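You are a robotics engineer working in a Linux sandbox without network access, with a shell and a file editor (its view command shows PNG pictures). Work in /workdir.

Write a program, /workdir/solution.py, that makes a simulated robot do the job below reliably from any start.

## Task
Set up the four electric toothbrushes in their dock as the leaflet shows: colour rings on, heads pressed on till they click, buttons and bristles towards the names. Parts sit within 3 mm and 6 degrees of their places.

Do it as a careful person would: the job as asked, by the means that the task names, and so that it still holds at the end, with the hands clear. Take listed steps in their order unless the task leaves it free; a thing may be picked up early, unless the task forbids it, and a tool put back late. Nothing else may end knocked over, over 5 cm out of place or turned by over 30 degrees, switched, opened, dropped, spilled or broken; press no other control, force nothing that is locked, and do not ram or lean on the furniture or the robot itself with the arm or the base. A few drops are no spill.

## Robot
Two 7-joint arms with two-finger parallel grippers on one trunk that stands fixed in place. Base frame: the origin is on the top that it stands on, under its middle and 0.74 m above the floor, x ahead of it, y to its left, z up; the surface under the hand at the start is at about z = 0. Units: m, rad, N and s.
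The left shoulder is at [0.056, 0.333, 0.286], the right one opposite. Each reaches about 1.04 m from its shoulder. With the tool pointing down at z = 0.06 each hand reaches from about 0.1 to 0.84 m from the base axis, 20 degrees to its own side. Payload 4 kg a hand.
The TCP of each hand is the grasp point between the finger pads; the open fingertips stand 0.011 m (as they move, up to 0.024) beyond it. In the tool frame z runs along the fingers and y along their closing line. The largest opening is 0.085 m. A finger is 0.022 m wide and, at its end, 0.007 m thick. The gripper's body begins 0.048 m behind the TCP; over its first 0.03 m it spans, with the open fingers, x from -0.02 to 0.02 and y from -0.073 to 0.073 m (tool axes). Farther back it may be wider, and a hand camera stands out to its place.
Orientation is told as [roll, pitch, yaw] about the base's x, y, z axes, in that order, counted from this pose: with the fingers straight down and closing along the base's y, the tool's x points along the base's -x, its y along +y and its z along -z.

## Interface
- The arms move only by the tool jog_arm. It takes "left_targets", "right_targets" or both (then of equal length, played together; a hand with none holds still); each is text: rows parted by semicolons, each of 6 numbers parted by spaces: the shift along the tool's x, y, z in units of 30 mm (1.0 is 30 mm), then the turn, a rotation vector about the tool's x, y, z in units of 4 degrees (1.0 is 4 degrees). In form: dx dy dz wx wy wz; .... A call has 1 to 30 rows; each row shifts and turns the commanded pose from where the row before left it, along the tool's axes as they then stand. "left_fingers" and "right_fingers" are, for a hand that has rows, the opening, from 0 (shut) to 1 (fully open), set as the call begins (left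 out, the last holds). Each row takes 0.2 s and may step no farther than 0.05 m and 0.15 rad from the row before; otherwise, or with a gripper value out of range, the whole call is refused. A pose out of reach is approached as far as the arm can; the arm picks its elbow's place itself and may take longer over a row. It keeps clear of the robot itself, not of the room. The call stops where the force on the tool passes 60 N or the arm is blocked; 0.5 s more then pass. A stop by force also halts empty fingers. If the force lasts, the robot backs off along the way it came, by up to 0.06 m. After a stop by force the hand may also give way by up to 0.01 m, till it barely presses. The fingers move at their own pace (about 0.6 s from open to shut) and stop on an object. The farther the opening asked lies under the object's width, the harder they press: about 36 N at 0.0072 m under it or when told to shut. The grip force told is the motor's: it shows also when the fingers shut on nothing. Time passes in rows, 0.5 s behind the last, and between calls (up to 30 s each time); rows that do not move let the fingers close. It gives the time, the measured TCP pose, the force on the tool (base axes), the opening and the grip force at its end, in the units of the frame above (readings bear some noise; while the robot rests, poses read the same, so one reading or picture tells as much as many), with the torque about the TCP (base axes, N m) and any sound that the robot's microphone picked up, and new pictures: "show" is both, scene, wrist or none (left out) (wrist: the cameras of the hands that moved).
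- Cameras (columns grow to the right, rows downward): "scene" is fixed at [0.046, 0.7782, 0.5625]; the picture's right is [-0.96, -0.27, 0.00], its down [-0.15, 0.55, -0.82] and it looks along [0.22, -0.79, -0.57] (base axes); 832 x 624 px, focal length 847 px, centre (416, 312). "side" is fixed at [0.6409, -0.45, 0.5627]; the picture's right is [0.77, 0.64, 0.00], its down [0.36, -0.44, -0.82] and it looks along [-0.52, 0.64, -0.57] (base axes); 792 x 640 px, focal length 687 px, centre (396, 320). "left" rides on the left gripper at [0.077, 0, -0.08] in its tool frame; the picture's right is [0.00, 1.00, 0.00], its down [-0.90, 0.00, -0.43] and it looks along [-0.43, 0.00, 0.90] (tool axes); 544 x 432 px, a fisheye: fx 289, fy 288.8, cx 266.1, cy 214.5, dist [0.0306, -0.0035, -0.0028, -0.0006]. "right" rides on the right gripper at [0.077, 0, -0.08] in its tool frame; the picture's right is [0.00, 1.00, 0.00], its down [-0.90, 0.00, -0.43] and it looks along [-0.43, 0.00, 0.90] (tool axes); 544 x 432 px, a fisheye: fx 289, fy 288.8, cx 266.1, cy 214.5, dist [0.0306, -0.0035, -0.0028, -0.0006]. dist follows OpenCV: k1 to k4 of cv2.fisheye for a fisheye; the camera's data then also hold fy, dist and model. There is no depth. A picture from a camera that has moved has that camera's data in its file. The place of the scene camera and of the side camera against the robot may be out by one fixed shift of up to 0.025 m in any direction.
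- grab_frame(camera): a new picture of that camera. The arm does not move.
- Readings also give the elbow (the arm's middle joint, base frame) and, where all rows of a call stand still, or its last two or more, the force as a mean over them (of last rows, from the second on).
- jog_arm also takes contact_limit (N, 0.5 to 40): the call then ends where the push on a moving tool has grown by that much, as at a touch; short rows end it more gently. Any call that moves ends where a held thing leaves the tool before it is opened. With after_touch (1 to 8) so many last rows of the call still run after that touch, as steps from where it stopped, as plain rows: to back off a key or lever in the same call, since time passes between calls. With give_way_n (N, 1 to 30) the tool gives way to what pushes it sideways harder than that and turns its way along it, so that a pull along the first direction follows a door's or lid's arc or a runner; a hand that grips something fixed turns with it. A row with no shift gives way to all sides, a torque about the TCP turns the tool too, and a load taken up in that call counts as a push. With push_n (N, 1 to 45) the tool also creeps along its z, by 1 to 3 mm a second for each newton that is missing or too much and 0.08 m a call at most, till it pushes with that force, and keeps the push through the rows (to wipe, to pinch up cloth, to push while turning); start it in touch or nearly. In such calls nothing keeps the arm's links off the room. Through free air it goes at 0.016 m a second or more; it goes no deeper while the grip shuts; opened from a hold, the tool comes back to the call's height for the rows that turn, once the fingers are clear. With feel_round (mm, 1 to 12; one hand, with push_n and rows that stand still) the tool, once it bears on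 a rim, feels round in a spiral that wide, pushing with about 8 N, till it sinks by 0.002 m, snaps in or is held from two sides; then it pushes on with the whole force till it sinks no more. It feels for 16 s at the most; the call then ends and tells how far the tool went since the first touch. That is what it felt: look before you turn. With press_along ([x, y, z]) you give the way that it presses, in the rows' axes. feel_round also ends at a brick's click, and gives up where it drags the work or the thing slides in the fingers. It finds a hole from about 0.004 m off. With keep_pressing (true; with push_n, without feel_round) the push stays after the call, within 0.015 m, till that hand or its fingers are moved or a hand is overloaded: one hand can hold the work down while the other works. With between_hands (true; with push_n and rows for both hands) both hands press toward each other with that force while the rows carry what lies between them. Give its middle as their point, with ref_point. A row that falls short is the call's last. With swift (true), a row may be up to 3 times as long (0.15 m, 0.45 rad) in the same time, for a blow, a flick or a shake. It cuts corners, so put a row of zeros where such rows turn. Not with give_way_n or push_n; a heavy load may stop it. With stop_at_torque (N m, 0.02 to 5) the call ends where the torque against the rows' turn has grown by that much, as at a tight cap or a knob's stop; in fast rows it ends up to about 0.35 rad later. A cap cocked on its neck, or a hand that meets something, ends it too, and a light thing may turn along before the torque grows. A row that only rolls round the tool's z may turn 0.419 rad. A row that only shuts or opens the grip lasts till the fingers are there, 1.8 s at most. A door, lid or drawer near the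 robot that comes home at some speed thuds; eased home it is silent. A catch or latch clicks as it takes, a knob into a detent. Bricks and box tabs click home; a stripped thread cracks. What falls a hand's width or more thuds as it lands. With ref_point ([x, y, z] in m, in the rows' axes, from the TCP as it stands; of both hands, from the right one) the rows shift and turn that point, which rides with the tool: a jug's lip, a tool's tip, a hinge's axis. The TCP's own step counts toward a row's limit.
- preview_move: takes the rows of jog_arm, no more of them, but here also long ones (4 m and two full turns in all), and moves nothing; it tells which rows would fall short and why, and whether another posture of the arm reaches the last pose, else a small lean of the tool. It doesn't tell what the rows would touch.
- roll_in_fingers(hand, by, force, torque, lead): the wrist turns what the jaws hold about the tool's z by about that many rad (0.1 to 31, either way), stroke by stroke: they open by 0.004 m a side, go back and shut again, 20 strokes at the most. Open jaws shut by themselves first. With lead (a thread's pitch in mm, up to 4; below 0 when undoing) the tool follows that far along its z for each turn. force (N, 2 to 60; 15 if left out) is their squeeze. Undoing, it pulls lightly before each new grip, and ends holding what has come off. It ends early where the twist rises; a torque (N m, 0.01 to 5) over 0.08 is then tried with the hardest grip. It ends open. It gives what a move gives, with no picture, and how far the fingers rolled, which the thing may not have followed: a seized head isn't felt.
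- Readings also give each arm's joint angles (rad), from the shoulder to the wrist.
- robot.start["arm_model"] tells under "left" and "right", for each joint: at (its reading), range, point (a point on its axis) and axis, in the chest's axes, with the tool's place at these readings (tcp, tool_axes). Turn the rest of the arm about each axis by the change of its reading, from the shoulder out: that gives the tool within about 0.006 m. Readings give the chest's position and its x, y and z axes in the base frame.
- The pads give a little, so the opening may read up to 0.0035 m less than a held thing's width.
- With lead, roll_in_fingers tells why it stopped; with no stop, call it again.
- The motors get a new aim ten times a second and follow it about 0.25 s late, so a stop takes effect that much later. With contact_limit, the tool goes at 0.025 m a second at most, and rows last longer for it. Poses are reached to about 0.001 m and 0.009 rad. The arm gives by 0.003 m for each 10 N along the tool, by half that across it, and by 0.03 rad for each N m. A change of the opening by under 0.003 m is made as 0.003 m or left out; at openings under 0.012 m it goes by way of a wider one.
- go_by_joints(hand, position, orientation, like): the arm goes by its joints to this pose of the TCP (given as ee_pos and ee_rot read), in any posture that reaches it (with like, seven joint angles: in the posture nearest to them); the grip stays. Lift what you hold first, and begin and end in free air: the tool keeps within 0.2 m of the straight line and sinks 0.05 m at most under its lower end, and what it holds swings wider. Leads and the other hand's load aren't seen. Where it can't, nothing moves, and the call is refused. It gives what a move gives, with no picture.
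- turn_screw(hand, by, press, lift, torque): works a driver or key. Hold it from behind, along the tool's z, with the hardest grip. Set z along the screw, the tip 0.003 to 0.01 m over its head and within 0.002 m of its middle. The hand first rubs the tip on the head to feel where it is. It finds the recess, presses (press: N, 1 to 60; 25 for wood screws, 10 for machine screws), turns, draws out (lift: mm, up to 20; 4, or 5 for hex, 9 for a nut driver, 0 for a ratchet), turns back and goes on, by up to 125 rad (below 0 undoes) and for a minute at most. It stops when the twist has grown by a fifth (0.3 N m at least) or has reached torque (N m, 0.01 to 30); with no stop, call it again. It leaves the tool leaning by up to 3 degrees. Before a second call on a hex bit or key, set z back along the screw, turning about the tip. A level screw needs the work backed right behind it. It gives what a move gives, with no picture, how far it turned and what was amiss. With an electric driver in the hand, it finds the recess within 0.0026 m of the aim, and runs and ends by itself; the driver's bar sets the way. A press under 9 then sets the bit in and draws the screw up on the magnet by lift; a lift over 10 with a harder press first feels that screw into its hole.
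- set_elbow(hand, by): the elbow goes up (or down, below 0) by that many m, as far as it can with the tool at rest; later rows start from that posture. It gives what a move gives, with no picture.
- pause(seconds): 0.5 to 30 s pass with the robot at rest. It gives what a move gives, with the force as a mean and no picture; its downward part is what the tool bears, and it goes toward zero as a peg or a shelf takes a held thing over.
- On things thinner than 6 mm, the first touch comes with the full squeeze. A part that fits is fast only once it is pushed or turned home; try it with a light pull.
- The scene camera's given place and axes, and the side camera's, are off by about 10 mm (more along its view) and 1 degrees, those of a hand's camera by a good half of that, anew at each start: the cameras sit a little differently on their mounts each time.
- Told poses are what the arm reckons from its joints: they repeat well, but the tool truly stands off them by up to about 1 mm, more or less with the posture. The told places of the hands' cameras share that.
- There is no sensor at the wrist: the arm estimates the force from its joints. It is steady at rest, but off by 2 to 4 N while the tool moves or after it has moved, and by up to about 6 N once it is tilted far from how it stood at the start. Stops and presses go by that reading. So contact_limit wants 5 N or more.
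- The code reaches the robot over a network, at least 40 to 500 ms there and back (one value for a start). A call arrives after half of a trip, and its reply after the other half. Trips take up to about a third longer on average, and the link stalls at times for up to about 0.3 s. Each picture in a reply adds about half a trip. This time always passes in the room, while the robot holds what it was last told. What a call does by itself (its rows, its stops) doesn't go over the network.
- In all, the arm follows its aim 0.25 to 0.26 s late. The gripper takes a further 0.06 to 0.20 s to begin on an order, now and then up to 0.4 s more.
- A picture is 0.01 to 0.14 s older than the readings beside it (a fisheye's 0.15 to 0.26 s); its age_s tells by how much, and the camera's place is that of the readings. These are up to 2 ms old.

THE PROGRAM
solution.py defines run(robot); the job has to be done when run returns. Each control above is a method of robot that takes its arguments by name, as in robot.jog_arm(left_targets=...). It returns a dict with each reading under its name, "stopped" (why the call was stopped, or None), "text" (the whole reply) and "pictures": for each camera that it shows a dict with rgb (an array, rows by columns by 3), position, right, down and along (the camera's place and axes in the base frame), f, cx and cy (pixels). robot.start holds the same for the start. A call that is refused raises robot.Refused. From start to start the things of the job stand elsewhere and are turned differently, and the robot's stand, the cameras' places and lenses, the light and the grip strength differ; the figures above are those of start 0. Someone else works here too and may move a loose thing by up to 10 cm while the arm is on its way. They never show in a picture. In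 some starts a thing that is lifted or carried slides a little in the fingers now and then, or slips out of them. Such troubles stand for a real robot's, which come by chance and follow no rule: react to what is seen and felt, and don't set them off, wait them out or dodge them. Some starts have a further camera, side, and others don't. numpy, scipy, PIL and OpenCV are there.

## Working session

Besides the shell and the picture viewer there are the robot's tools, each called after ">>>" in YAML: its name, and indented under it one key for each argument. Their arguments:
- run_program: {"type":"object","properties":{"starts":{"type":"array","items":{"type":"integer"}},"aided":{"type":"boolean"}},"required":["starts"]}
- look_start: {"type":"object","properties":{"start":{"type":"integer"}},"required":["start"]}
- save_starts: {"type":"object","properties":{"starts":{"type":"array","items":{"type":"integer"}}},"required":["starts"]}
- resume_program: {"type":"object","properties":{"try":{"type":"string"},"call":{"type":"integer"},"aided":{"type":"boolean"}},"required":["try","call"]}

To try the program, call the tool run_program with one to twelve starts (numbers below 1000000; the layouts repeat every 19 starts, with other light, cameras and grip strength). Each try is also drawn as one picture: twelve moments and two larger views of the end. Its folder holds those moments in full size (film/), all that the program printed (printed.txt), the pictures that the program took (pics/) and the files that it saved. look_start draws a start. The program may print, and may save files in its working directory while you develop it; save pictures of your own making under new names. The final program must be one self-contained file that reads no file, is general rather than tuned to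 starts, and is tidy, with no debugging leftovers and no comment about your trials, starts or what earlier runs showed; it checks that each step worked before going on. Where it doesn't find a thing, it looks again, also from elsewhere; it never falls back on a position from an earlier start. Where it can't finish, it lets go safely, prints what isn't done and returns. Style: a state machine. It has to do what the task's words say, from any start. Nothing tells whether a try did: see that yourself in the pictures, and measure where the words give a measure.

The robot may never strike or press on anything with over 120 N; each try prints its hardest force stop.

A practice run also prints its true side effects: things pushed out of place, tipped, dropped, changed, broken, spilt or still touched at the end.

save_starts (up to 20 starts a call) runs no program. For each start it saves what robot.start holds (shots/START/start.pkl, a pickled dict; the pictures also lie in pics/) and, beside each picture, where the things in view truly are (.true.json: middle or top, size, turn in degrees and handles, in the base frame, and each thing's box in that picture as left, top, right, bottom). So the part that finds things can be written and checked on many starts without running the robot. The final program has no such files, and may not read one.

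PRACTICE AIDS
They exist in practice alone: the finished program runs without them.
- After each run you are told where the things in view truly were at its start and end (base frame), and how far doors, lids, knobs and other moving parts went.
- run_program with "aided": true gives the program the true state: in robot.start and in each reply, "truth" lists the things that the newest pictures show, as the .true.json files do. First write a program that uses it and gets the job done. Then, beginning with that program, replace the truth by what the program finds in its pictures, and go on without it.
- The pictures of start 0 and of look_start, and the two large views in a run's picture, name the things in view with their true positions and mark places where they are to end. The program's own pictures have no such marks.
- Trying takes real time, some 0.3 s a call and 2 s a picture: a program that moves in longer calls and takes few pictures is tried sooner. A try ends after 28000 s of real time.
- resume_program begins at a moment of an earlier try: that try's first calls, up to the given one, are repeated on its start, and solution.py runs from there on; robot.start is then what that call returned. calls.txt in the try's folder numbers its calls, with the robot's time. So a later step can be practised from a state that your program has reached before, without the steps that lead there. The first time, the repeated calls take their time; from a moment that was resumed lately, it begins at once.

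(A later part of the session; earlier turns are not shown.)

```bash
cd /workdir; wc -l src/*.py; ls runs | tail -30; ls tmp | head -100
```

```text
  122 src/a_head.py
  276 src/b_kin.py
  126 src/c_hand.py
  119 src/d_view.py
  221 src/e_fit.py
  106 src/f_find.py
  229 src/g_parts.py
  334 src/h_scene.py
  393 src/i_job.py
 1926 total
002_start0
003_start0
004_start9
005_start9
006_start9
007_start0
007_start13
007_start2
008_start20
008_start22
008_start23
008_start24
008_start25
008_start26
008_start27
008_start28
008_start29
008_start30
008_start31
008_start33
009_start9
010_start9
011_start9
012_start2
012_start9
013_start1
013_start2
013_start9
R.pkl
a.png
b.png
cal.py
cases.pkl
ed.py
fitdock.py
lg.py
m0.png
m1.png
m2.png
mem.pid
mem.txt
mont.py
mounts.pkl
o1.txt
o2.txt
old.py
plotlay.py
rect.py
spokes.npy
sv.py
t1.py
t10.py
t11.py
t12.py
t13.py
t14.py
t15.py
t16.py
t17.py
t2.py
t3.py
t4.py
t5.py
t6.py
t7.py
t8.py
t9.py
u1.py
u10.py
u11.py
u12.py
u13.py
u14.py
u15.py
u16.py
u17.py
u18.py
u2.py
u3.py
u4.py
u5.py
u6.py
u7.py
u8.py
u9.py
x0.npy
```

```bash
cd /workdir; cat src/a_head.py src/b_kin.py src/c_hand.py
```

```text
"""Sets up four electric toothbrushes in their dock: handles, then colour rings, then heads.

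Lengths are in metres, angles in radians, poses are (position, axes) in the base frame.
A part's z runs up its axis from its foot; its front (button, bristles, names) faces its -y.
"""
import copy
import math
from enum import Enum

import cv2
import numpy as np
from scipy import ndimage
from scipy.spatial.transform import Rotation

# ---------------------------------------------------------------- the product, as on the leaflet

BRUSHES = (("black", "red"), ("white", "purple"), ("pink", "yellow"), ("green", "blue"))

DOCK_HALF = (0.1275, 0.045)
DOCK_TOP, RIM_TOP = 0.020, 0.034
SOCKETS = np.array([[(k - 1.5) * 0.06, 0.008, DOCK_TOP] for k in range(4)])
DOTS = SOCKETS + [-0.014, -0.036, 0.0]
HOLDER_HALF = (0.085, 0.025)
HOLDER_TOP = 0.012
PEGS = np.array([[(k - 1.5) * 0.04, 0.0, HOLDER_TOP] for k in range(4)])
LEAFLET_HALF, LEAFLET_DEPTH, LEAFLET_TOP = 0.21, 0.155, 0.265

SHOULDER, NECK_TOP, SHAFT_TOP = 0.140, 0.148, 0.170
PANEL_FOOT, PANEL_TOP, PANEL_ANGLE = 0.029, 0.101, 0.663
BUTTON, BUTTON_RADIUS = np.array([0.0, -0.0145, 0.088]), 0.0049
RING_HEIGHT, RING_OUTER, RING_INNER = 0.008, 0.0084, 0.0063
HEAD_LENGTH, DISC_AT, DISC_RADIUS = 0.077, 0.070, 0.007
HANDLE_PROFILE = ((0.0, 0.0135), (0.110, 0.0135), (0.126, 0.0125), (SHOULDER, 0.009))
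HEAD_PROFILE = ((0.0, 0.007), (0.020, 0.0065), (0.050, 0.0036), (0.063, 0.0036))

# ---------------------------------------------------------------- geometry

UP = np.array([0.0, 0.0, 1.0])
FRONT = np.array([0.0, -1.0, 0.0])
TOOL_DOWN = np.diag([-1.0, 1.0, -1.0])


def turn(vector):
    """Rotation matrices for rotation vectors."""
    vector = np.asarray(vector, float)
    return Rotation.from_rotvec(vector.reshape(-1, 3)).as_matrix().reshape(vector.shape[:-1] + (3, 3))


def turn_of(matrix):
    """Rotation vectors for rotation matrices."""
    return Rotation.from_matrix(matrix.reshape(-1, 3, 3)).as_rotvec().reshape(matrix.shape[:-1])


def about_y(angle):
    return turn(np.multiply.outer(angle, [0.0, 1.0, 0.0]))


def about_z(angle):
    return turn(np.multiply.outer(angle, UP))


def tool_axes(yaw, pitch):
    """The tool pointing down, its fingers swung ahead by pitch, then turned by yaw."""
    return about_z(yaw) @ about_y(-np.asarray(pitch)) @ TOOL_DOWN


def apply(matrix, vector):
    return (matrix @ np.asarray(vector)[..., None])[..., 0]


def inverse(matrix):
    return np.swapaxes(matrix, -1, -2)


def compose(pose, local):
    """A pose that is given in another pose's frame."""
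    return pose[0] + apply(pose[1], local[0]), pose[1] @ local[1]


def undo(pose):
    return -apply(inverse(pose[1]), pose[0]), inverse(pose[1])


def raised(pose, height):
    return pose[0] + height * UP, pose[1]


def length(vector):
    return np.linalg.norm(vector, axis=-1)


def unit(vector):
    return vector / (length(vector)[..., None] + 1e-12)


def wrap(angle):
    return (angle + math.pi) % (2 * math.pi) - math.pi


def yaw_of(axes):
    return math.atan2(axes[1, 0] - axes[0, 1], axes[0, 0] + axes[1, 1])


def frame_along(way):
    """Axes whose z points that way, and whose x is level."""
    level = unit(np.cross(UP, way) + [1e-7, 0, 0])
    return np.stack([level, np.cross(way, level), way], -1)


def grid(*ranges):
    """Every combination of the values, one per row."""
    return np.stack(np.meshgrid(*ranges, indexing="ij"), -1).reshape(-1, len(ranges))


def circle(count):
    angle = np.arange(count) * 2 * math.pi / count
    return np.stack([np.cos(angle), np.sin(angle), np.zeros(count)], -1)


class Trouble(Exception):
    """A step that did not work out."""


# ---------------------------------------------------------------- kinematics and clearance

FINGERTIP, OPEN_TIP = 0.024, np.array([0.0, 0.0, 0.011])
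OPEN = 0.085
JOINT_MARGIN = 0.28
CRUISE, LEAST_RISE = 0.21, 0.095
CAMERA_PLACE = np.array([0.077, 0.0, -0.08])
CAMERA_AXES = about_y(-0.4442) @ about_z(math.pi / 2)


def hand_spheres(opening):
    """The gripper as spheres (x, y, z, radius) in the tool's frame, safety margins included."""
    half = opening / 2
    finger = [(x, half + 0.004, 0.020, 0.0055) for x in (-0.007, 0.007)]
    finger += [(x, half + 0.0075, z, 0.010) for x in (-0.004, 0.004) for z in (0.010, 0.0, -0.010)]
    finger += [(x, half + y, -0.023, 0.013) for x in (-0.006, 0.006) for y in (0.010, 0.027)]
    finger += [(0.0, half + 0.029 + (0.033 - half) * s, -0.030 - 0.038 * s, 0.014) for s in (0.2, 0.6, 1.0)]
    finger += [(x, half / 2 + 0.010, -0.040, 0.014) for x in (-0.010, 0.010)]
    finger += [(0.0, 0.042, -0.080, 0.020), (0.0, 0.018, -0.067, 0.026), (0.066, 0.022, -0.148, 0.034)]
    body = [(0.0, 0.0, -z, 0.050) for z in (0.115, 0.15, 0.19, 0.23, 0.27)]
    body += [(-0.040, 0.0, -0.098, 0.034), (0.083, 0.0, -0.093, 0.029)]
    return np.array(finger + [(x, -y, z, r) for x, y, z, r in finger] + body)


def hand_boxes(opening):
    """What the hand's camera sees of the gripper, as boxes (middle, half size) in the tool's frame."""
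    half = opening / 2
    tip = FINGERTIP - 0.057 + math.sqrt(0.057 ** 2 - (half - 0.005) ** 2)
    finger = [((0, half + 0.004, tip - 0.019), (0.0118, 0.0045, 0.0198)),
              ((0, half + 0.012, tip - 0.032), (0.0118, 0.005, 0.016)),
              ((0, half + 0.021, tip - 0.064), (0.019, 0.017, 0.027)),
              ((0, 0.035, -0.097), (0.021, 0.036, 0.04))]
    return [(np.array(middle) * (1, side, 1), size) for middle, size in finger for side in (1, -1)]


def from_segment(points, start, end):
    along = end - start
    share = np.clip(((points - start) * along).sum(-1) / (along * along).sum(-1), 0, 1)
    return length(points - start - share[..., None] * along)


class Space:
    """Solid things: what an arm has to keep clear of, and what a camera cannot see through."""

    def __init__(self, *others):
        self.capsules = [capsule for other in others for capsule in other.capsules]
        self.boxes = [box for other in others for box in other.boxes]
        self.fields = [field for other in others for field in other.fields]

    def add_capsule(self, start, end, radius):
        self.capsules.append([*start, *end, radius])

    def add_box(self, middle, axes, half):
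        self.boxes.append((np.asarray(middle), axes, np.asarray(half)))

    def distance(self, points):
        flat = points.reshape(-1, 3)
        parts = [self._distance(flat[i:i + 8000]) for i in range(0, len(flat), 8000)]
        return np.concatenate(parts + [[]]).reshape(points.shape[:-1])

    def _distance(self, points):
        table = np.array(self.capsules)
        start, along, radius = table[:, :3], table[:, 3:6] - table[:, :3], table[:, 6]
        way = unit(along)
        ahead = points @ way.T - (start * way).sum(1)
        share = np.clip(ahead, 0, length(along))
        square = (points ** 2).sum(1)[:, None] - 2 * points @ start.T + (start ** 2).sum(1)
        nearest = (np.sqrt(np.abs(square - share * (2 * ahead - share))) - radius).min(1)
        for middle, axes, half in self.boxes:
            beyond = np.abs((points - middle) @ axes) - half
            nearest = np.minimum(nearest, length(np.maximum(beyond, 0)) + np.minimum(beyond.max(1), 0))
        for field in self.fields:
            nearest = np.minimum(nearest, field(points))
        return nearest

    def depth(self, eye, rays):
        """How far the eye sees along each ray."""
        depth = np.full(len(rays), np.inf)
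        for *ends, radius in self.capsules:
            start, end = np.reshape(ends, (2, 3))
            way = unit(end - start)
            slant = rays @ way
            share = ((eye - start) @ way - slant * (rays @ (eye - start))) / (1.000001 - slant ** 2)
            nearest = start + np.clip(share, 0, length(end - start))[:, None] * way - eye
            ahead = (nearest * rays).sum(1)
            inside = radius ** 2 + ahead ** 2 - (nearest ** 2).sum(1)
            depth = np.where((inside > 0) & (ahead > 0), np.minimum(depth, ahead - np.sqrt(np.abs(inside))), depth)
        for middle, axes, half in self.boxes:
            shares = (np.array([-half, half])[:, None] - (eye - middle) @ axes) / (rays @ axes + 1e-12)
            enters, leaves = shares.min(0).max(1), shares.max(0).min(1)
            depth = np.where((enters < leaves) & (leaves > 0), np.minimum(depth, enters), depth)
        return depth

    def hides(self, eye, points):
        return self.depth(eye, unit(points - eye)) < length(points - eye)

    def hand_room(self, position, axes, spheres):
        """Least clearance of the hand at each pose; the fingertips may come down to the table."""
        centres = position[..., None, :] + spheres[:, :3] @ inverse(axes)
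        over_table = np.where(spheres[:, 2] > -0.015, 1.0, centres[..., 2])
        return (np.minimum(self.distance(centres), over_table) - spheres[:, 3]).min(-1)


class Chain:
    """The seven joints of one arm; every method takes many postures at once."""

    def __init__(self, start, side):
        model = start["arm_model"][side]
        origin, chest = np.array(start["chest position"]), np.array(start["chest axes"]).T
        self.rest = np.array(model["at"])
        self.low, self.high = np.array(model["range"]).T
        self.points = np.array(model["point"]) @ chest.T + origin
        self.axes = unit(np.array(model["axis"]) @ chest.T)
        self.tcp = chest @ model["tcp"] + origin
        self.tool = turn(turn_of(chest @ np.array(model["tool_axes"]).T))
        self.cross = np.array([np.cross(np.eye(3), axis) for axis in self.axes])
        tip, self.straight_tool, points, axes = self.forward(np.zeros(7))
        self.signs = np.sign(axes[np.arange(7), [2, 1, 2, 1, 2, 1, 2]])
        self.foot = np.append(points[0, :2], 0.0)
        self.shoulder = self.foot + UP * points[1, 2]
        self.upper, self.fore, self.hand = np.diff([*points[[1, 3, 5], 2], tip[2]])

    def forward(self, joints):
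        """The tool's position and axes, and the joints' points and axes."""
        change = np.asarray(joints) - self.rest
        rotation = np.broadcast_to(np.eye(3), change.shape[:-1] + (3, 3))
        shift = np.zeros(change.shape[:-1] + (3,))
        points, axes = [], []
        for i, cross in enumerate(self.cross):
            points.append(rotation @ self.points[i] + shift)
            axes.append(rotation @ self.axes[i])
            angle = change[..., i, None, None]
            rotation = rotation @ (np.eye(3) + np.sin(angle) * cross + (1 - np.cos(angle)) * (cross @ cross))
            shift = points[-1] - rotation @ self.points[i]
        return rotation @ self.tcp + shift, rotation @ self.tool, np.stack(points, -2), np.stack(axes, -2)

    def follow(self, joints, position, axes, rounds=2):
        """The postures reached on going to nearby poses with the least joint motion, and the miss."""
        for _ in range(rounds):
            tip, tool, points, pins = self.forward(joints)
            twist = np.cross(inverse(tool), inverse(axes)).sum(-2) / 2
            miss = np.concatenate([position - tip, twist], -1)
            columns = np.concatenate([np.cross(pins, tip[..., None, :] - points), pins], -1)
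            pull = np.linalg.solve(inverse(columns) @ columns + 1e-5 * np.eye(6), miss[..., None])
            joints = joints + np.clip((columns @ pull)[..., 0], -0.5, 0.5)
        return joints, length(miss)

    def slack(self, joints):
        """Distance from the ends of the joints' ranges, past the margin."""
        return np.minimum(joints - self.low, self.high - joints).min(-1) - JOINT_MARGIN

    def postures(self, position, axes):
        """Elbow-up postures for poses, and for each the number of its pose."""
        swivels = np.radians([-75, -50, -25, 0, 25, 50, 75])
        index, swivel, flip_shoulder, flip_wrist = grid(np.arange(len(position)), swivels, [1, -1], [1, -1]).T
        index = index.astype(int)
        reach = position[index] - self.hand * axes[index, :, 2] - self.shoulder
        span, way = length(reach), unit(reach)
        cosine = np.clip((span ** 2 + self.upper ** 2 - self.fore ** 2) / (2 * span * self.upper), -1, 1)
        aside = unit(np.cross(UP, way))
        bulge = np.cos(swivel)[:, None] * np.cross(way, aside) + np.sin(swivel)[:, None] * aside
        upper = cosine[:, None] * way + np.sqrt(1 - cosine ** 2)[:, None] * bulge
        hinge = np.cross(bulge, way)
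        bend = np.arccos(np.clip((unit(reach - self.upper * upper) * upper).sum(-1), -1, 1))
        frame = np.stack([np.cross(hinge, upper), hinge, upper], -1)
        wrist = inverse(frame @ about_y(bend)) @ axes[index] @ self.straight_tool.T
        joints = np.column_stack([self._angles(frame, flip_shoulder), bend, self._angles(wrist, flip_wrist)])
        joints *= self.signs
        keep = self.slack(joints) > -0.03
        joints, miss = self.follow(joints[keep], position[index[keep]], axes[index[keep]], 3)
        good = (miss < 1e-3) & (self.slack(joints) > 0)
        return joints[good], index[keep][good]

    @staticmethod
    def _angles(matrix, flip):
        """The turns about z, y and z that make up the matrices."""
        return np.column_stack([np.arctan2(flip * matrix[:, 1, 2], flip * matrix[:, 0, 2]),
                                flip * np.arccos(np.clip(matrix[:, 2, 2], -1, 1)),
                                np.arctan2(flip * matrix[:, 2, 1], -flip * matrix[:, 2, 0])])

    def links(self, joints):
        """The arm in one posture as capsules (start, end, radius)."""
        tip, tool, points, pins = self.forward(joints)
        return [(self.foot, self.shoulder, 0.048),
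                (self.shoulder - 0.012 * pins[1], self.shoulder + 0.012 * pins[1], 0.048),
                (points[1], points[3], 0.047), (points[3], points[5], 0.055),
                (points[5], tip - 0.1 * tool[:, 2], 0.05),
                (tip - 0.14 * tool[:, 2] + 0.02 * tool[:, 0], tip - 0.05 * tool[:, 2], 0.085)]

    def arm_room(self, joints, space):
        """Least clearance of the links from the space, and of the hand from its own arm."""
        tip, tool, points, _ = self.forward(joints)
        shoulder, elbow, wrist = (points[..., i, None, :] for i in (1, 3, 5))
        centres = np.concatenate([shoulder + (elbow - shoulder) * np.linspace(0.3, 1, 5)[:, None],
                                  elbow + (wrist - elbow) * np.linspace(0.25, 1, 4)[:, None]], -2)
        radii = np.array([0.075, 0.075, 0.075, 0.075, 0.09, 0.07, 0.065, 0.065, 0.08])
        outside = (np.minimum(space.distance(centres), centres[..., 2] - 0.15) - radii).min(-1)
        hand = np.array([[0, 0, 0.0], [0, 0, -0.06], [0.05, 0, -0.12], [0, 0, -0.14], [0, 0, -0.22]])
        hand = tip[..., None, :] + hand @ inverse(tool)
        own = np.minimum(from_segment(hand, self.foot, self.shoulder), from_segment(hand, shoulder, elbow))
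        return np.minimum(outside, (own - [0.095, 0.135, 0.12, 0.115, 0.115]).min(-1))

    def room(self, joints, space, spheres):
        tip, tool, _, _ = self.forward(joints)
        return np.minimum(self.arm_room(joints, space), space.hand_room(tip, tool, spheres))

    def stations(self, position, axes, rise, space, spheres):
        """For each pose, the cost of working there and the best posture at the top of the way down to it.

        The hand comes straight down by rise. Poses that cannot be served cost infinitely much.
        """
        rise = np.broadcast_to(rise, len(position))
        costs, tops = np.full(len(position), np.inf), np.zeros((len(position), 7))
        shares = np.linspace(0, 1, int(rise.max() / 0.012) + 1)
        room = space.hand_room(position, axes, spheres)
        open_ = np.flatnonzero(room > 0)
        column = position[open_] + (shares[:, None] * rise[open_])[..., None] * UP
        room[open_] = space.hand_room(column, axes[open_], spheres).min(0)
        open_ = np.flatnonzero(room > 0)
        if not len(open_):
            return costs, tops
        joints, index = self.postures(position[open_], axes[open_])
        index = open_[index]
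        slack, arm = np.full(len(index), np.inf), np.full(len(index), np.inf)
        for share in np.linspace(0, 1, math.ceil(rise.max() / 0.06) + 1):
            joints, miss = self.follow(joints, position[index] + np.outer(share * rise[index], UP), axes[index])
            slack = np.minimum(slack, self.slack(joints))
            arm = np.minimum(arm, self.arm_room(joints, space))
            keep = (slack > 0) & (arm > 0) & (miss < 0.02)
            joints, index, slack, arm = joints[keep], index[keep], slack[keep], arm[keep]
        elbow = self.forward(joints)[2][:, 3, 2]
        cost = (2.5 * np.exp(-room[index] / 0.006) + 1.5 * np.exp(-arm / 0.025) + np.exp(-slack / 0.15)
                + 2.0 * np.maximum(0.6 - elbow, 0) + 0.25 * (np.abs(joints[:, 2]) + np.abs(joints[:, 4])))
        for i in np.argsort(-cost):
            costs[index[i]], tops[index[i]] = cost[i], joints[i]
        return costs, tops

    def route(self, start, goal, space, spheres):
        """Postures from start to goal that are joined by clear straight lines in joint space."""
        need = min(0.008, self.room(np.array([start, goal]), space, spheres).min() - 0.003)

        def clear(a, b):
            line = np.linspace(a, b, int(np.abs(b - a).max() / 0.05) + 2)
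            return all(self.room(part, space, spheres).min() > need for part in (line[::5], line))

        if clear(start, goal):
            return [start, goal]
        rng = np.random.default_rng(0)
        vias = start + rng.uniform(0, 1, (1500, 1)) * (goal - start)
        vias += rng.normal(size=vias.shape) * rng.uniform(0.1, 0.9, (len(vias), 1))
        vias = np.concatenate([vias] + [self._raised(end) for end in (start, goal)])
        vias = vias[self.slack(vias) > -0.15]
        vias = vias[self.room(vias, space, spheres) > 0.015]
        vias = vias[np.argsort(length(vias - start) + length(vias - goal))]
        from_start, to_goal = [], []
        for via in vias[:250]:
            first, second = clear(start, via), clear(via, goal)
            if first and second:
                return [start, via, goal]
            from_start += [via] * first
            to_goal += [via] * second
        for a in from_start[:15]:
            for b in to_goal[:15]:
                if clear(a, b):
                    return [start, a, b, goal]
        raise Trouble("no clear way for the arm")

    def _raised(self, joints):
        """Postures with the tool straight above where it is in the given one."""
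        tip, tool, _, _ = self.forward(joints)
        found = [joints]
        for height in (0.04, 0.08, 0.12, 0.16):
            found.append(self.follow(found[-1], tip + height * UP, tool)[0])
        return np.array(found[1:])

# ---------------------------------------------------------------- motion

class Hand:
    """One arm with its gripper and camera."""

    def __init__(self, robot, side):
        self.robot, self.side = robot, side
        self.chain = Chain(robot.start, side)
        self.inward = -1 if side == "left" else 1
        self.rest = np.array([0.3 * self.inward, -0.4, 0, 0.4, 0, 1.6, 0]) * self.chain.signs
        self.resting = False
        self.mount = np.zeros(3), np.eye(3)
        self.table_tint = np.array([0.31, -0.29, 4.6])
        self.offsets = []
        self.note(robot.start)
        self.aim = self.pose

    def note(self, reply):
        """Takes in the readings of a reply; poses are told in the frame that the camera's place is told in."""
        read = {key[len(self.side) + 1:]: value for key, value in reply.items() if key.startswith(self.side + "_")}
        self.joints = np.array(read["joint angles"])
        self.opening = read["width"]
        self.force = np.array(read.get("mean force", read["force"]))
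        self.clicked = any(line.startswith("heard") and ("snap" in line or "click" in line)
                           for line in reply.get("text", "").splitlines())
        position = np.array(read["ee_pos"])
        axes = Rotation.from_euler("xyz", read["ee_rot"]).as_matrix() @ TOOL_DOWN
        picture = reply.get("pictures", {}).get(self.side)
        if picture is not None:
            self.view = View(picture, self)
            seen_position, seen_axes = self.view.tool
            self.offsets.append([*(seen_position - position), *turn_of(seen_axes @ axes.T)])
        offset = np.median(self.offsets[-9:], 0) if self.offsets else np.zeros(6)
        self.pose = position + offset[:3], turn(offset[3:]) @ axes

    def _rows(self, pose, step):
        start, start_axes = self.aim
        shift, spin = pose[0] - start, turn_of(start_axes.T @ pose[1])
        count = max(1, math.ceil(length(shift) / step), math.ceil(length(spin) / min(0.14, 6 * step)))
        return [[*shift @ start_axes @ turn(spin * i / count) / count / 0.03, *np.degrees(spin / count) / 4]
                for i in range(count)]

    def _targets(self, rows):
        return {self.side + "_targets": "; ".join(" ".join(f"{value:.5f}" for value in row) for row in rows)}

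    def _call(self, control, **arguments):
        """Tells whether the call ended at a touch that it was to stop at; any other stop is trouble."""
        try:
            reply = control(**arguments)
        except self.robot.Refused as refusal:
            raise Trouble(f"a move was refused: {refusal}") from None
        self.note(reply)
        stopped = reply["stopped"]
        if stopped:
            self.aim = self.pose
            if not ("contact_limit" in arguments and "asked" in stopped):
                raise Trouble(stopped)
        return bool(stopped)

    def can_reach(self, pose):
        return "fall short" not in self.robot.preview_move(**self._targets(self._rows(pose, 0.045)))["text"]

    def glide(self, pose, step=0.035, touch=None, look=False):
        """Goes straight to a pose. With touch, ends at that force and tells whether it did."""
        rows = self._rows(pose, step) + [[0] * 6] * (3 if look else 0)
        for i in range(0, len(rows), 30):
            options = {"contact_limit": touch} if touch else {}
            if look and i + 30 >= len(rows):
                options["show"] = "wrist"
            if self._call(self.robot.jog_arm, **self._targets(rows[i:i + 30]), **options):
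                return True
        astray = length(self.pose[0] - pose[0]) > 0.002 or length(turn_of(self.pose[1].T @ pose[1])) > 0.02
        self.aim = self.pose if astray else pose
        return False

    def wait(self):
        self._call(self.robot.jog_arm, **self._targets([[0] * 6] * 3))

    def look(self):
        self._call(self.robot.jog_arm, **self._targets([[0] * 6] * 2), show="wrist")

    def fingers(self, opening):
        self._call(self.robot.jog_arm, **self._targets([[0] * 6]), **{self.side + "_fingers": opening / OPEN})

    def open_wide(self):
        if self.opening < OPEN - 0.001:
            self.fingers(OPEN)

    def push_home(self, floor, force):
        """Pushes straight down in small steps, up to that force or down to that height; tells whether it clicked."""
        start, unloaded = self.pose[0], self.force[2]
        clicked = self.clicked
        while not clicked and self.force[2] - unloaded < force and self.pose[0][2] > floor:
            drift = (self.pose[0] - start) * (1, 1, 0)
            goal = self.aim[0] - 0.6 * drift - 0.002 * UP, self.aim[1]
            self._call(self.robot.jog_arm, **self._targets(self._rows(goal, 0.001) + [[0] * 6] * 2))
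            self.aim, clicked = goal, self.clicked
        eased = raised(self.aim, 0.0003 * max(self.force[2] - unloaded, 0))
        self._call(self.robot.jog_arm, **self._targets(self._rows(eased, 0.004)))
        self.aim = eased
        return clicked

    def travel(self, goal, space, spheres):
        """Goes to a posture by a clear way that keeps as high over the table as its ends allow."""
        tips, tools, _, _ = self.chain.forward(np.array([self.joints, goal]))
        lowest = (tips[:, 2:] + tools[:, 2] @ spheres[:, :3].T - spheres[:, 3]).min()
        space = Space(space)
        space.add_box(np.zeros(3), np.eye(3), (2, 2, min(lowest - 0.015, CRUISE - 0.025)))
        stops = self.chain.route(self.joints, goal, space, spheres)
        self.resting = False
        for start, end in zip(stops, stops[1:]):
            for joints in self._legs(start, end):
                position, axes, _, _ = self.chain.forward(joints)
                angles = Rotation.from_matrix(axes @ TOOL_DOWN).as_euler("xyz")
                self._call(self.robot.go_by_joints, hand=self.side, position=position.tolist(),
                           orientation=angles.tolist(), like=joints.tolist())
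                self.aim = self.pose
        self.resting = goal is self.rest

    def _legs(self, start, end):
        """Cuts a line in joint space into legs along which the tool goes nearly straight."""
        tips = self.chain.forward(np.linspace(start, end, 13))[0]
        sags = min(tips[0, 2], tips[-1, 2]) - tips[:, 2].min() > 0.02
        if length(tips - np.linspace(tips[0], tips[-1], 13)).max() < 0.1 and not sags:
            return [end]
        return self._legs(start, (start + end) / 2) + self._legs((start + end) / 2, end)
```

```bash
cd /workdir; cat src/d_view.py src/e_fit.py
```

```text
# ---------------------------------------------------------------- pictures

# Each colour as its hue, the leeway in hue (both in degrees), and its ranges of saturation and lightness.
COLOURS = {
    "table": (-38, 15, 0.19, 0.65, -1.4, 1.0),
    "wood": (-72, 24, 0.11, 0.45, 0.25, 9),
    "white": (0, 999, -1, 0.19, 0.10, 9),
    "black": (0, 999, -1, 0.36, -9, -0.65),
    "pink": (20, 18, 0.16, 9, -0.6, 9),
    "green": (-138, 28, 0.22, 9, -1.0, 9),
    "red": (-10, 14, 0.48, 9, -1.4, 0.7),
    "purple": (50, 20, 0.24, 9, -1.0, 0.9),
    "yellow": (-77, 17, 0.36, 9, -0.9, 1.0),
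    "blue": (120, 26, 0.16, 9, -1.0, 0.75),
    "bristle": (158, 22, 0.17, 9, -0.9, 9),
}
TABLE_TINT = np.array([0.27, -0.21, 0.0])


def ramp(value, width):
    return np.clip(0.5 + value / width, 0, 1)


class View:
    """One picture of a hand's camera, with the place that it was taken from."""

    def __init__(self, picture, hand):
        self.hand = hand
        self.rgb = np.asarray(picture["rgb"])
        self.opening = hand.opening
        self.focal = np.array([picture["f"], picture.get("fy", picture["f"])])
        self.centre = np.array([picture["cx"], picture["cy"]])
        self.bend = np.append(np.asarray(picture["dist"], float)[::-1], 1.0)
        axes = turn(turn_of(np.array([picture["right"], picture["down"], picture["along"]]).T @ CAMERA_AXES.T))
        self.tool = picture["position"] - axes @ CAMERA_PLACE, axes
        self.size = np.array(self.rgb.shape[1::-1])
        self.light = cv2.GaussianBlur((self.rgb / np.float32(255)) ** 2.2, (0, 0), 0.7)
        self.gripper = Space()
        for middle, half in hand_boxes(hand.opening):
            self.gripper.add_box(self.tool[0] + axes @ middle, axes, half)
        self.lattice = grid(np.arange(0.0, self.size[1], 4), np.arange(0.0, self.size[0], 4))[:, ::-1]
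        self.depth = None
        self.tones = None

    @property
    def place(self):
        shift, spin = self.hand.mount
        return self.tool[0] + self.tool[1] @ (OPEN_TIP + shift + spin @ (CAMERA_PLACE - OPEN_TIP))

    @property
    def axes(self):
        return self.tool[1] @ self.hand.mount[1] @ CAMERA_AXES

    def project(self, points):
        local = (points - self.place) @ self.axes
        aside = length(local[..., :2]) + 1e-12
        angle = np.minimum(np.arctan2(aside, local[..., 2]), 1.6)
        return self.centre + self.focal * local[..., :2] * (angle * np.polyval(self.bend, angle ** 2) / aside)[..., None]

    def rays(self, pixels):
        flat = (pixels - self.centre) / self.focal
        angle = bent = length(flat) + 1e-12
        for _ in range(5):
            angle = bent / np.polyval(self.bend, angle ** 2)
        local = np.concatenate([flat * (np.sin(angle) / bent)[..., None], np.cos(angle)[..., None]], -1)
        return local @ self.axes.T

    def shows(self, pixels, margin):
        within = (pixels > margin).all(-1) & (pixels < self.size - 1 - margin).all(-1)
        return within & (length((pixels - self.centre) / self.focal) < 1.08)

    def on_level(self, pixels, height):
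        """Where the pixels' rays meet the level plane at that height."""
        rays = self.rays(pixels)
        return self.place + rays * ((height - self.place[2]) / np.minimum(rays[..., 2:], -0.02))

    @staticmethod
    def sample(image, pixels):
        """The image's values at the pixels, zero outside of it."""
        flat = pixels.reshape(-1, 2).astype(np.float32)
        padded = np.concatenate([flat, np.zeros((1024 - len(flat) % 1024, 2), np.float32)]).reshape(-1, 1024, 2)
        values = cv2.remap(image, padded, None, cv2.INTER_LINEAR).reshape((-1,) + image.shape[2:])
        return values[:len(flat)].reshape(pixels.shape[:-1] + image.shape[2:])

    def screen(self, space):
        """Notes what stands in the camera's way, besides its own gripper."""
        depth = Space(space, self.gripper).depth(self.place, self.rays(self.lattice))
        depth = np.where(self.shows(self.lattice, -1), np.minimum(depth, 3.0), 0).astype(np.float32)
        self.depth = cv2.erode(depth.reshape(math.ceil(self.size[1] / 4), -1), np.ones((3, 3)))

    def _tones(self):
        """Hue, saturation and lightness, with the table as the reference for the light's tint and strength."""
        logs = np.log(cv2.GaussianBlur(self.rgb.astype(np.float32), (0, 0), 0.7) + 8)
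        tint = np.dstack([logs[..., 0] - logs[..., 1], logs[..., 2] - logs[..., 1], logs.mean(-1)])
        spots = self.on_level(self.lattice, 0.0)
        values = tint[::4, ::4].reshape(-1, 3)[self.sees(spots) & (length(spots - [0.28, -0.05, 0]) < 0.45)]
        brown = values[(values[:, 0] > 0.17) & (values[:, 1] < -0.1) & (np.abs(values[:, :2].sum(1)) < 0.22)]
        if len(brown) > 300:
            self.hand.table_tint = np.median(brown, 0)
        return tint - (self.hand.table_tint - TABLE_TINT).astype(np.float32)

    def sees(self, points):
        return self.sample(self.depth, self.project(points) / 4) > length(points - self.place)

    def tints(self, points):
        if self.tones is None:
            self.tones = self._tones()
        return self.sample(self.tones, self.project(points))

    def likeness(self, points, colour):
        """How well the picture has that colour at the points, from 0 to 1."""
        hue, leeway, palest, fullest, darkest, lightest = COLOURS[colour]
        red, blue, light = np.moveaxis(self.tints(points), -1, 0)
        saturation = np.hypot(red, blue)
        off = np.abs(np.degrees(wrap(np.arctan2(blue, red) - math.radians(hue))))
        return (ramp(leeway - off, 8) * ramp(saturation - palest, 0.08) * ramp(fullest - saturation, 0.08)
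                * ramp(light - darkest, 0.3) * ramp(lightest - light, 0.3))


# ---------------------------------------------------------------- fitting shapes to edges
#
# An outline is a table with one row per edge point, in the thing's own frame: the point, the direction
# across the edge as seen from the eye, and the shade (1: darker outside, -1: brighter outside, 0: either).

def crease(eye, points, along, outward, shade):
    """The outline of an edge that is fixed on the thing."""
    across = unit(np.cross(along, points - eye))
    across *= np.sign((across * outward).sum(-1))[:, None]
    return np.column_stack([points, across, np.full(len(points), shade)])


def rim(eye, middle, radius, shade=0, count=32, facing=UP):
    """The edge round a cylinder's end, as far as the cylinder itself does not hide it."""
    spokes = circle(count) @ frame_along(facing).T
    points = middle + radius * spokes
    seen = (((eye - points) * spokes).sum(-1) > 0) | ((eye - middle) @ facing > 0)
    return crease(eye, points, np.cross(facing, spokes), spokes, shade)[seen]


def line(eye, start, end, outward, shade=0, count=20):
    return crease(eye, np.linspace(start, end, count), np.subtract(end, start), outward, shade)


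def flanks(eye, profile, heights, shade=0):
    """The silhouette of a turned body whose profile is given as rows of height and radius."""
    levels, radii = np.transpose(profile)
    radius = np.interp(heights, levels, radii)
    slope = (np.interp(heights + 0.001, levels, radii) - np.interp(heights - 0.001, levels, radii)) / 0.002
    cosine = (radius + slope * (eye[2] - heights)) / max(length(eye[:2]), 1e-6)
    seen = np.abs(cosine) < 0.97
    angle = math.atan2(eye[1], eye[0]) + np.outer([1, -1], np.arccos(cosine[seen])).ravel()
    radius, slope, heights = (np.tile(values[seen], 2) for values in (radius, slope, heights))
    across = unit(np.column_stack([np.cos(angle), np.sin(angle), -slope]))
    return np.column_stack([radius * np.cos(angle), radius * np.sin(angle), heights, across, np.full(len(angle), shade)])


class Edges:
    """The edges that one picture shows near a thing's outline."""

    def __init__(self, view, outline, pose, reach, cover):
        position, axes = pose
        table = outline((view.place - position) @ axes)
        points, across = position + table[:, :3] @ axes.T, table[:, 3:6] @ axes.T
        pixels = view.project(points)
        seen = view.shows(pixels, 4)
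        if outline is not finger_outline:
            seen &= ~view.gripper.hides(view.place, points + 0.001 * across)
        if cover:
            seen &= ~cover.hides(view.place, points)
        points, across, pixels, shade = points[seen], across[seen], pixels[seen], table[seen, 6]
        normal = (view.project(points + 1e-4 * across) - pixels) / 1e-4
        self.view, self.points, self.pixels, self.normal = view, points, pixels, unit(normal)
        self.gain = across * length(normal)[:, None]
        self.offset, self.strength = self._search(shade, reach)
        self.found = self.strength > 0.45

    def _search(self, shade, reach):
        steps = np.arange(-reach - 1, reach + 1.01, 0.25)
        colours = self.view.sample(self.view.light, self.pixels[:, None] + self.normal[:, None] * steps[:, None])
        fall = colours[:, :-4] - colours[:, 4:]
        strength = np.where(shade[:, None] == 0, length(fall), shade[:, None] * fall.sum(-1) / math.sqrt(3))
        left, middle, right, steps = strength[:, :-2], strength[:, 1:-1], strength[:, 2:], steps[3:-3]
        peaks = np.where((middle >= left) & (middle > right), middle, 0) * 7 / (colours[:, 3:-3].mean(-1) + 0.004) ** 0.75
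        best = (np.sqrt(np.abs(peaks)) * np.sign(peaks) * np.exp(-0.5 * (steps / reach) ** 2)).argmax(1)
        left, middle, right, peak = (values[np.arange(len(best)), best] for values in (left, middle, right, peaks))
        return steps[best] + 0.125 * (left - right) / np.minimum(left - 2 * middle + right, -1e-6), peak

    def pose_columns(self, pivot, frame):
        """How the outline moves in the picture as the thing shifts and turns along the frame's axes."""
        return np.column_stack([self.gain @ frame, np.cross(self.points - pivot, self.gain) @ frame])


def solve(columns, offsets, spread, gone, scale):
    """The robust least squares step, under a prior of that spread from which the estimate has gone so far."""
    step = np.zeros(len(spread))
    for width in (4 * scale, 2 * scale, scale, scale, scale):
        weight = 1 / (1 + ((offsets - columns @ step) / width) ** 2) ** 2
        information = columns.T @ (columns * weight[:, None]) + np.diag(spread ** -2.0)
        step = np.linalg.solve(information, columns.T @ (weight * offsets) - gone / spread ** 2)
    return step, information


class Fit:
    """A thing's pose, refined on the edges in some pictures.

    spread tells how far the first guess may be off: shifts and turns along the frame's axes, about the pivot.
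    """

    def __init__(self, outline, pose, views, spread, reach=4.0, cover=None, frame=np.eye(3), pivot=None):
        position, axes = pose
        pivot = position if pivot is None else pivot
        gone = np.zeros(6)
        self.pose = pose
        for reach in np.geomspace(reach, 1.5, 5):
            edges = [Edges(view, outline, self.pose, reach, cover) for view in views]
            found = np.concatenate([e.found for e in edges])
            columns = np.concatenate([e.pose_columns(pivot + frame @ gone[:3], frame) for e in edges])
            offsets = np.concatenate([e.offset for e in edges])
            step, information = solve(columns[found], offsets[found], np.array(spread), gone, 0.4 * reach)
            gone += step
            spin = turn(frame @ gone[3:])
            self.pose = pivot + frame @ gone[:3] + spin @ (position - pivot), spin @ axes
        self.agrees = found & (np.abs(offsets - columns @ step) < 0.8)
        self.count = int(self.agrees.sum())
        self.strength = np.concatenate([e.strength for e in edges]) @ self.agrees
        self.support = self.count / max(len(found), 1)
        self.doubt = np.sqrt(np.diag(np.linalg.inv(information)))
        self.edges, self.change = edges, gone


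def sight_fingers(views):
    """Finds how a camera is shifted on its hand, from where its pictures show the open fingertips."""
    view = copy.copy(views[0])
    view.light = np.median([each.light for each in views], 0)
    tips, axes = compose(view.tool, (OPEN_TIP, np.eye(3)))
    guesses = grid([-0.005, 0, 0.005], [-0.005, 0, 0.005], [0])
    fits = [Fit(finger_outline, (view.tool[0] + axes @ guess, axes), [view], (0.008,) * 3 + (0.012,) * 3, 9, None,
                axes, tips + axes @ guess) for guess in guesses]
    best = np.argmax([fit.strength for fit in fits])
    view.hand.mount = view.hand.mount[0] - guesses[best] - fits[best].change[:3], view.hand.mount[1]


def calibrate(views, outline, pose, reach):
    """Finds how the cameras are turned about the fingertips, and the pose of a thing that they show on the table."""
    hands = list({view.hand.side: view.hand for view in views}.values())
    spread = np.array([0.02, 0.02, 0.0005, 0.001, 0.001, 0.1] + [0.012] * 3 * len(hands))
    for reach in np.geomspace(reach, 1.5, 7):
        columns, offsets = [], []
        for view in views:
            edges = Edges(view, outline, pose, reach, None)
            mount = -edges.pose_columns(*compose(view.tool, (OPEN_TIP, np.eye(3))))[:, 3:]
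            block = [edges.pose_columns(pose[0], np.eye(3))] + [mount * (hand is view.hand) for hand in hands]
            columns.append(np.hstack(block)[edges.found])
            offsets.append(edges.offset[edges.found])
        gone = np.concatenate([[0, 0, pose[0][2], *turn_of(pose[1] @ about_z(-yaw_of(pose[1])))[:2], 0]]
                              + [turn_of(hand.mount[1]) for hand in hands])
        step, _ = solve(np.concatenate(columns) / 3, np.concatenate(offsets) / 3, spread, gone, 0.4 * reach / 3)
        pose = pose[0] + step[:3], turn(step[3:6]) @ pose[1]
        for hand, change in zip(hands, step[6:].reshape(-1, 3)):
            hand.mount = hand.mount[0], turn(change) @ hand.mount[1]
    return pose


def finger_outline(eye):
    """The end and the far side of each open finger's pad."""
    corners = [np.array([-0.0114, side * 0.043, 0.0105]) for side in (1, -1)]
    return np.concatenate([line(eye, corner + (0.004, 0, 0), corner + (0.017, 0, 0), UP, -1, 10) for corner in corners]
                          + [line(eye, corner - 0.005 * UP, corner - 0.02 * UP, (-1, 0, 0), -1, 10) for corner in corners])


def dock_outline(eye):
    parts = [rim(eye, dot, 0.0047, count=12) for dot in DOTS]
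    for top in SOCKETS + UP * (RIM_TOP - DOCK_TOP):
        parts += [rim(eye, top, 0.0186, 1), rim(eye, top, 0.0142, -1)]
    return np.concatenate(parts)


def slab_outline(eye, half, corner, height, shade=1):
    """The silhouette of a flat block with rounded corners."""
    spokes = np.concatenate([circle(24), np.repeat(circle(4), 14, 0)]).round(9)
    slide = np.where(spokes == 0, np.append(np.zeros(24), np.tile(np.linspace(-1, 1, 14), 4))[:, None], np.sign(spokes))
    points = slide * [half[0] - corner, half[1] - corner, 0] + corner * spokes
    points[:, 2] = np.where(((eye - points) * spokes).sum(-1) > 0, 0.3 * height, 0.9 * height)
    return crease(eye, points, np.cross(UP, spokes), spokes, shade)


def dock_body_outline(eye):
    return slab_outline(eye, DOCK_HALF, 0.027, DOCK_TOP)


def handle_outline(eye):
    return np.concatenate([flanks(eye, HANDLE_PROFILE, np.arange(0.006, 0.137, 0.004)),
                           flanks(eye, ((0, 0.002), (1, 0.002)), np.linspace(0.155, 0.167, 6)),
                           rim(eye, UP * 0.001, 0.0133, facing=-UP),
                           rim(eye, UP * SHOULDER, 0.009, count=24),
                           rim(eye, UP * NECK_TOP, 0.0046, count=12)])


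def panel_outline(eye):
    """The edges of the grey panel and the button on a handle's front."""
    spokes = apply(about_z(np.linspace(-PANEL_ANGLE, PANEL_ANGLE, 8)), FRONT)
    around = np.cross(UP, spokes)
    heights = np.linspace(PANEL_FOOT + 0.004, PANEL_TOP - 0.004, 14)
    edges = [crease(eye, 0.0136 * spokes[i] + np.outer(heights, UP), UP, around[i], 0) for i in (0, -1)]
    edges += [crease(eye, 0.0136 * spokes[1:-1] + UP * z, around[1:-1], UP, 0) for z in (PANEL_FOOT, PANEL_TOP)]
    table = np.concatenate(edges + [rim(eye, BUTTON, BUTTON_RADIUS, count=10, facing=FRONT)])
    sight = eye - table[:, :3]
    ahead = (unit(table[:, :2]) * sight[:, :2]).sum(1)
    return table[(ahead > 0.2 * length(sight)) & (ahead > np.sqrt(0.7 * length(sight)) * length(sight[:, :2]))]


def ring_outline(eye):
    """A ring's silhouette, and the edge of its hole."""
    top = rim(eye, UP * RING_HEIGHT, RING_OUTER)
    edges = [top[(top[:, :2] * (eye[:2] - top[:, :2])).sum(1) < 0], rim(eye, UP * RING_HEIGHT, RING_INNER, count=24),
             rim(eye, UP * 0.0, RING_OUTER, facing=-UP), flanks(eye, ((0, RING_OUTER), (1, RING_OUTER)), np.linspace(0.002, 0.006, 3))]
    return np.concatenate(edges)


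def head_outline(eye):
    disc = UP * DISC_AT
    return np.concatenate([flanks(eye, HEAD_PROFILE, np.arange(0.002, 0.056, 0.003)),
                           rim(eye, UP * 0.0005, 0.007, facing=-UP),
                           rim(eye, disc - 0.003 * FRONT, 0.0062, count=20, facing=-FRONT),
                           rim(eye, disc + 0.0035 * FRONT, DISC_RADIUS, count=20, facing=FRONT),
                           rim(eye, disc + 0.011 * FRONT, 0.006, count=20, facing=FRONT)])


def holder_outline(eye):
    return slab_outline(eye, HOLDER_HALF, 0.018, HOLDER_TOP)


def leaflet_outline(eye):
    """The leaflet's frame lies in the middle of its lower edge."""
    slope = np.array([0, LEAFLET_DEPTH, LEAFLET_TOP])
    corner = np.array([LEAFLET_HALF, 0, 0.002])
    sides = [line(eye, corner * (side, 1, 1), corner * (side, 1, 1) + 0.5 * slope, (side, 0, 0), 1) for side in (1, -1)]
    return np.concatenate(sides + [line(eye, corner * (-1, 1, 1), corner, FRONT, 1, count=40)])
```

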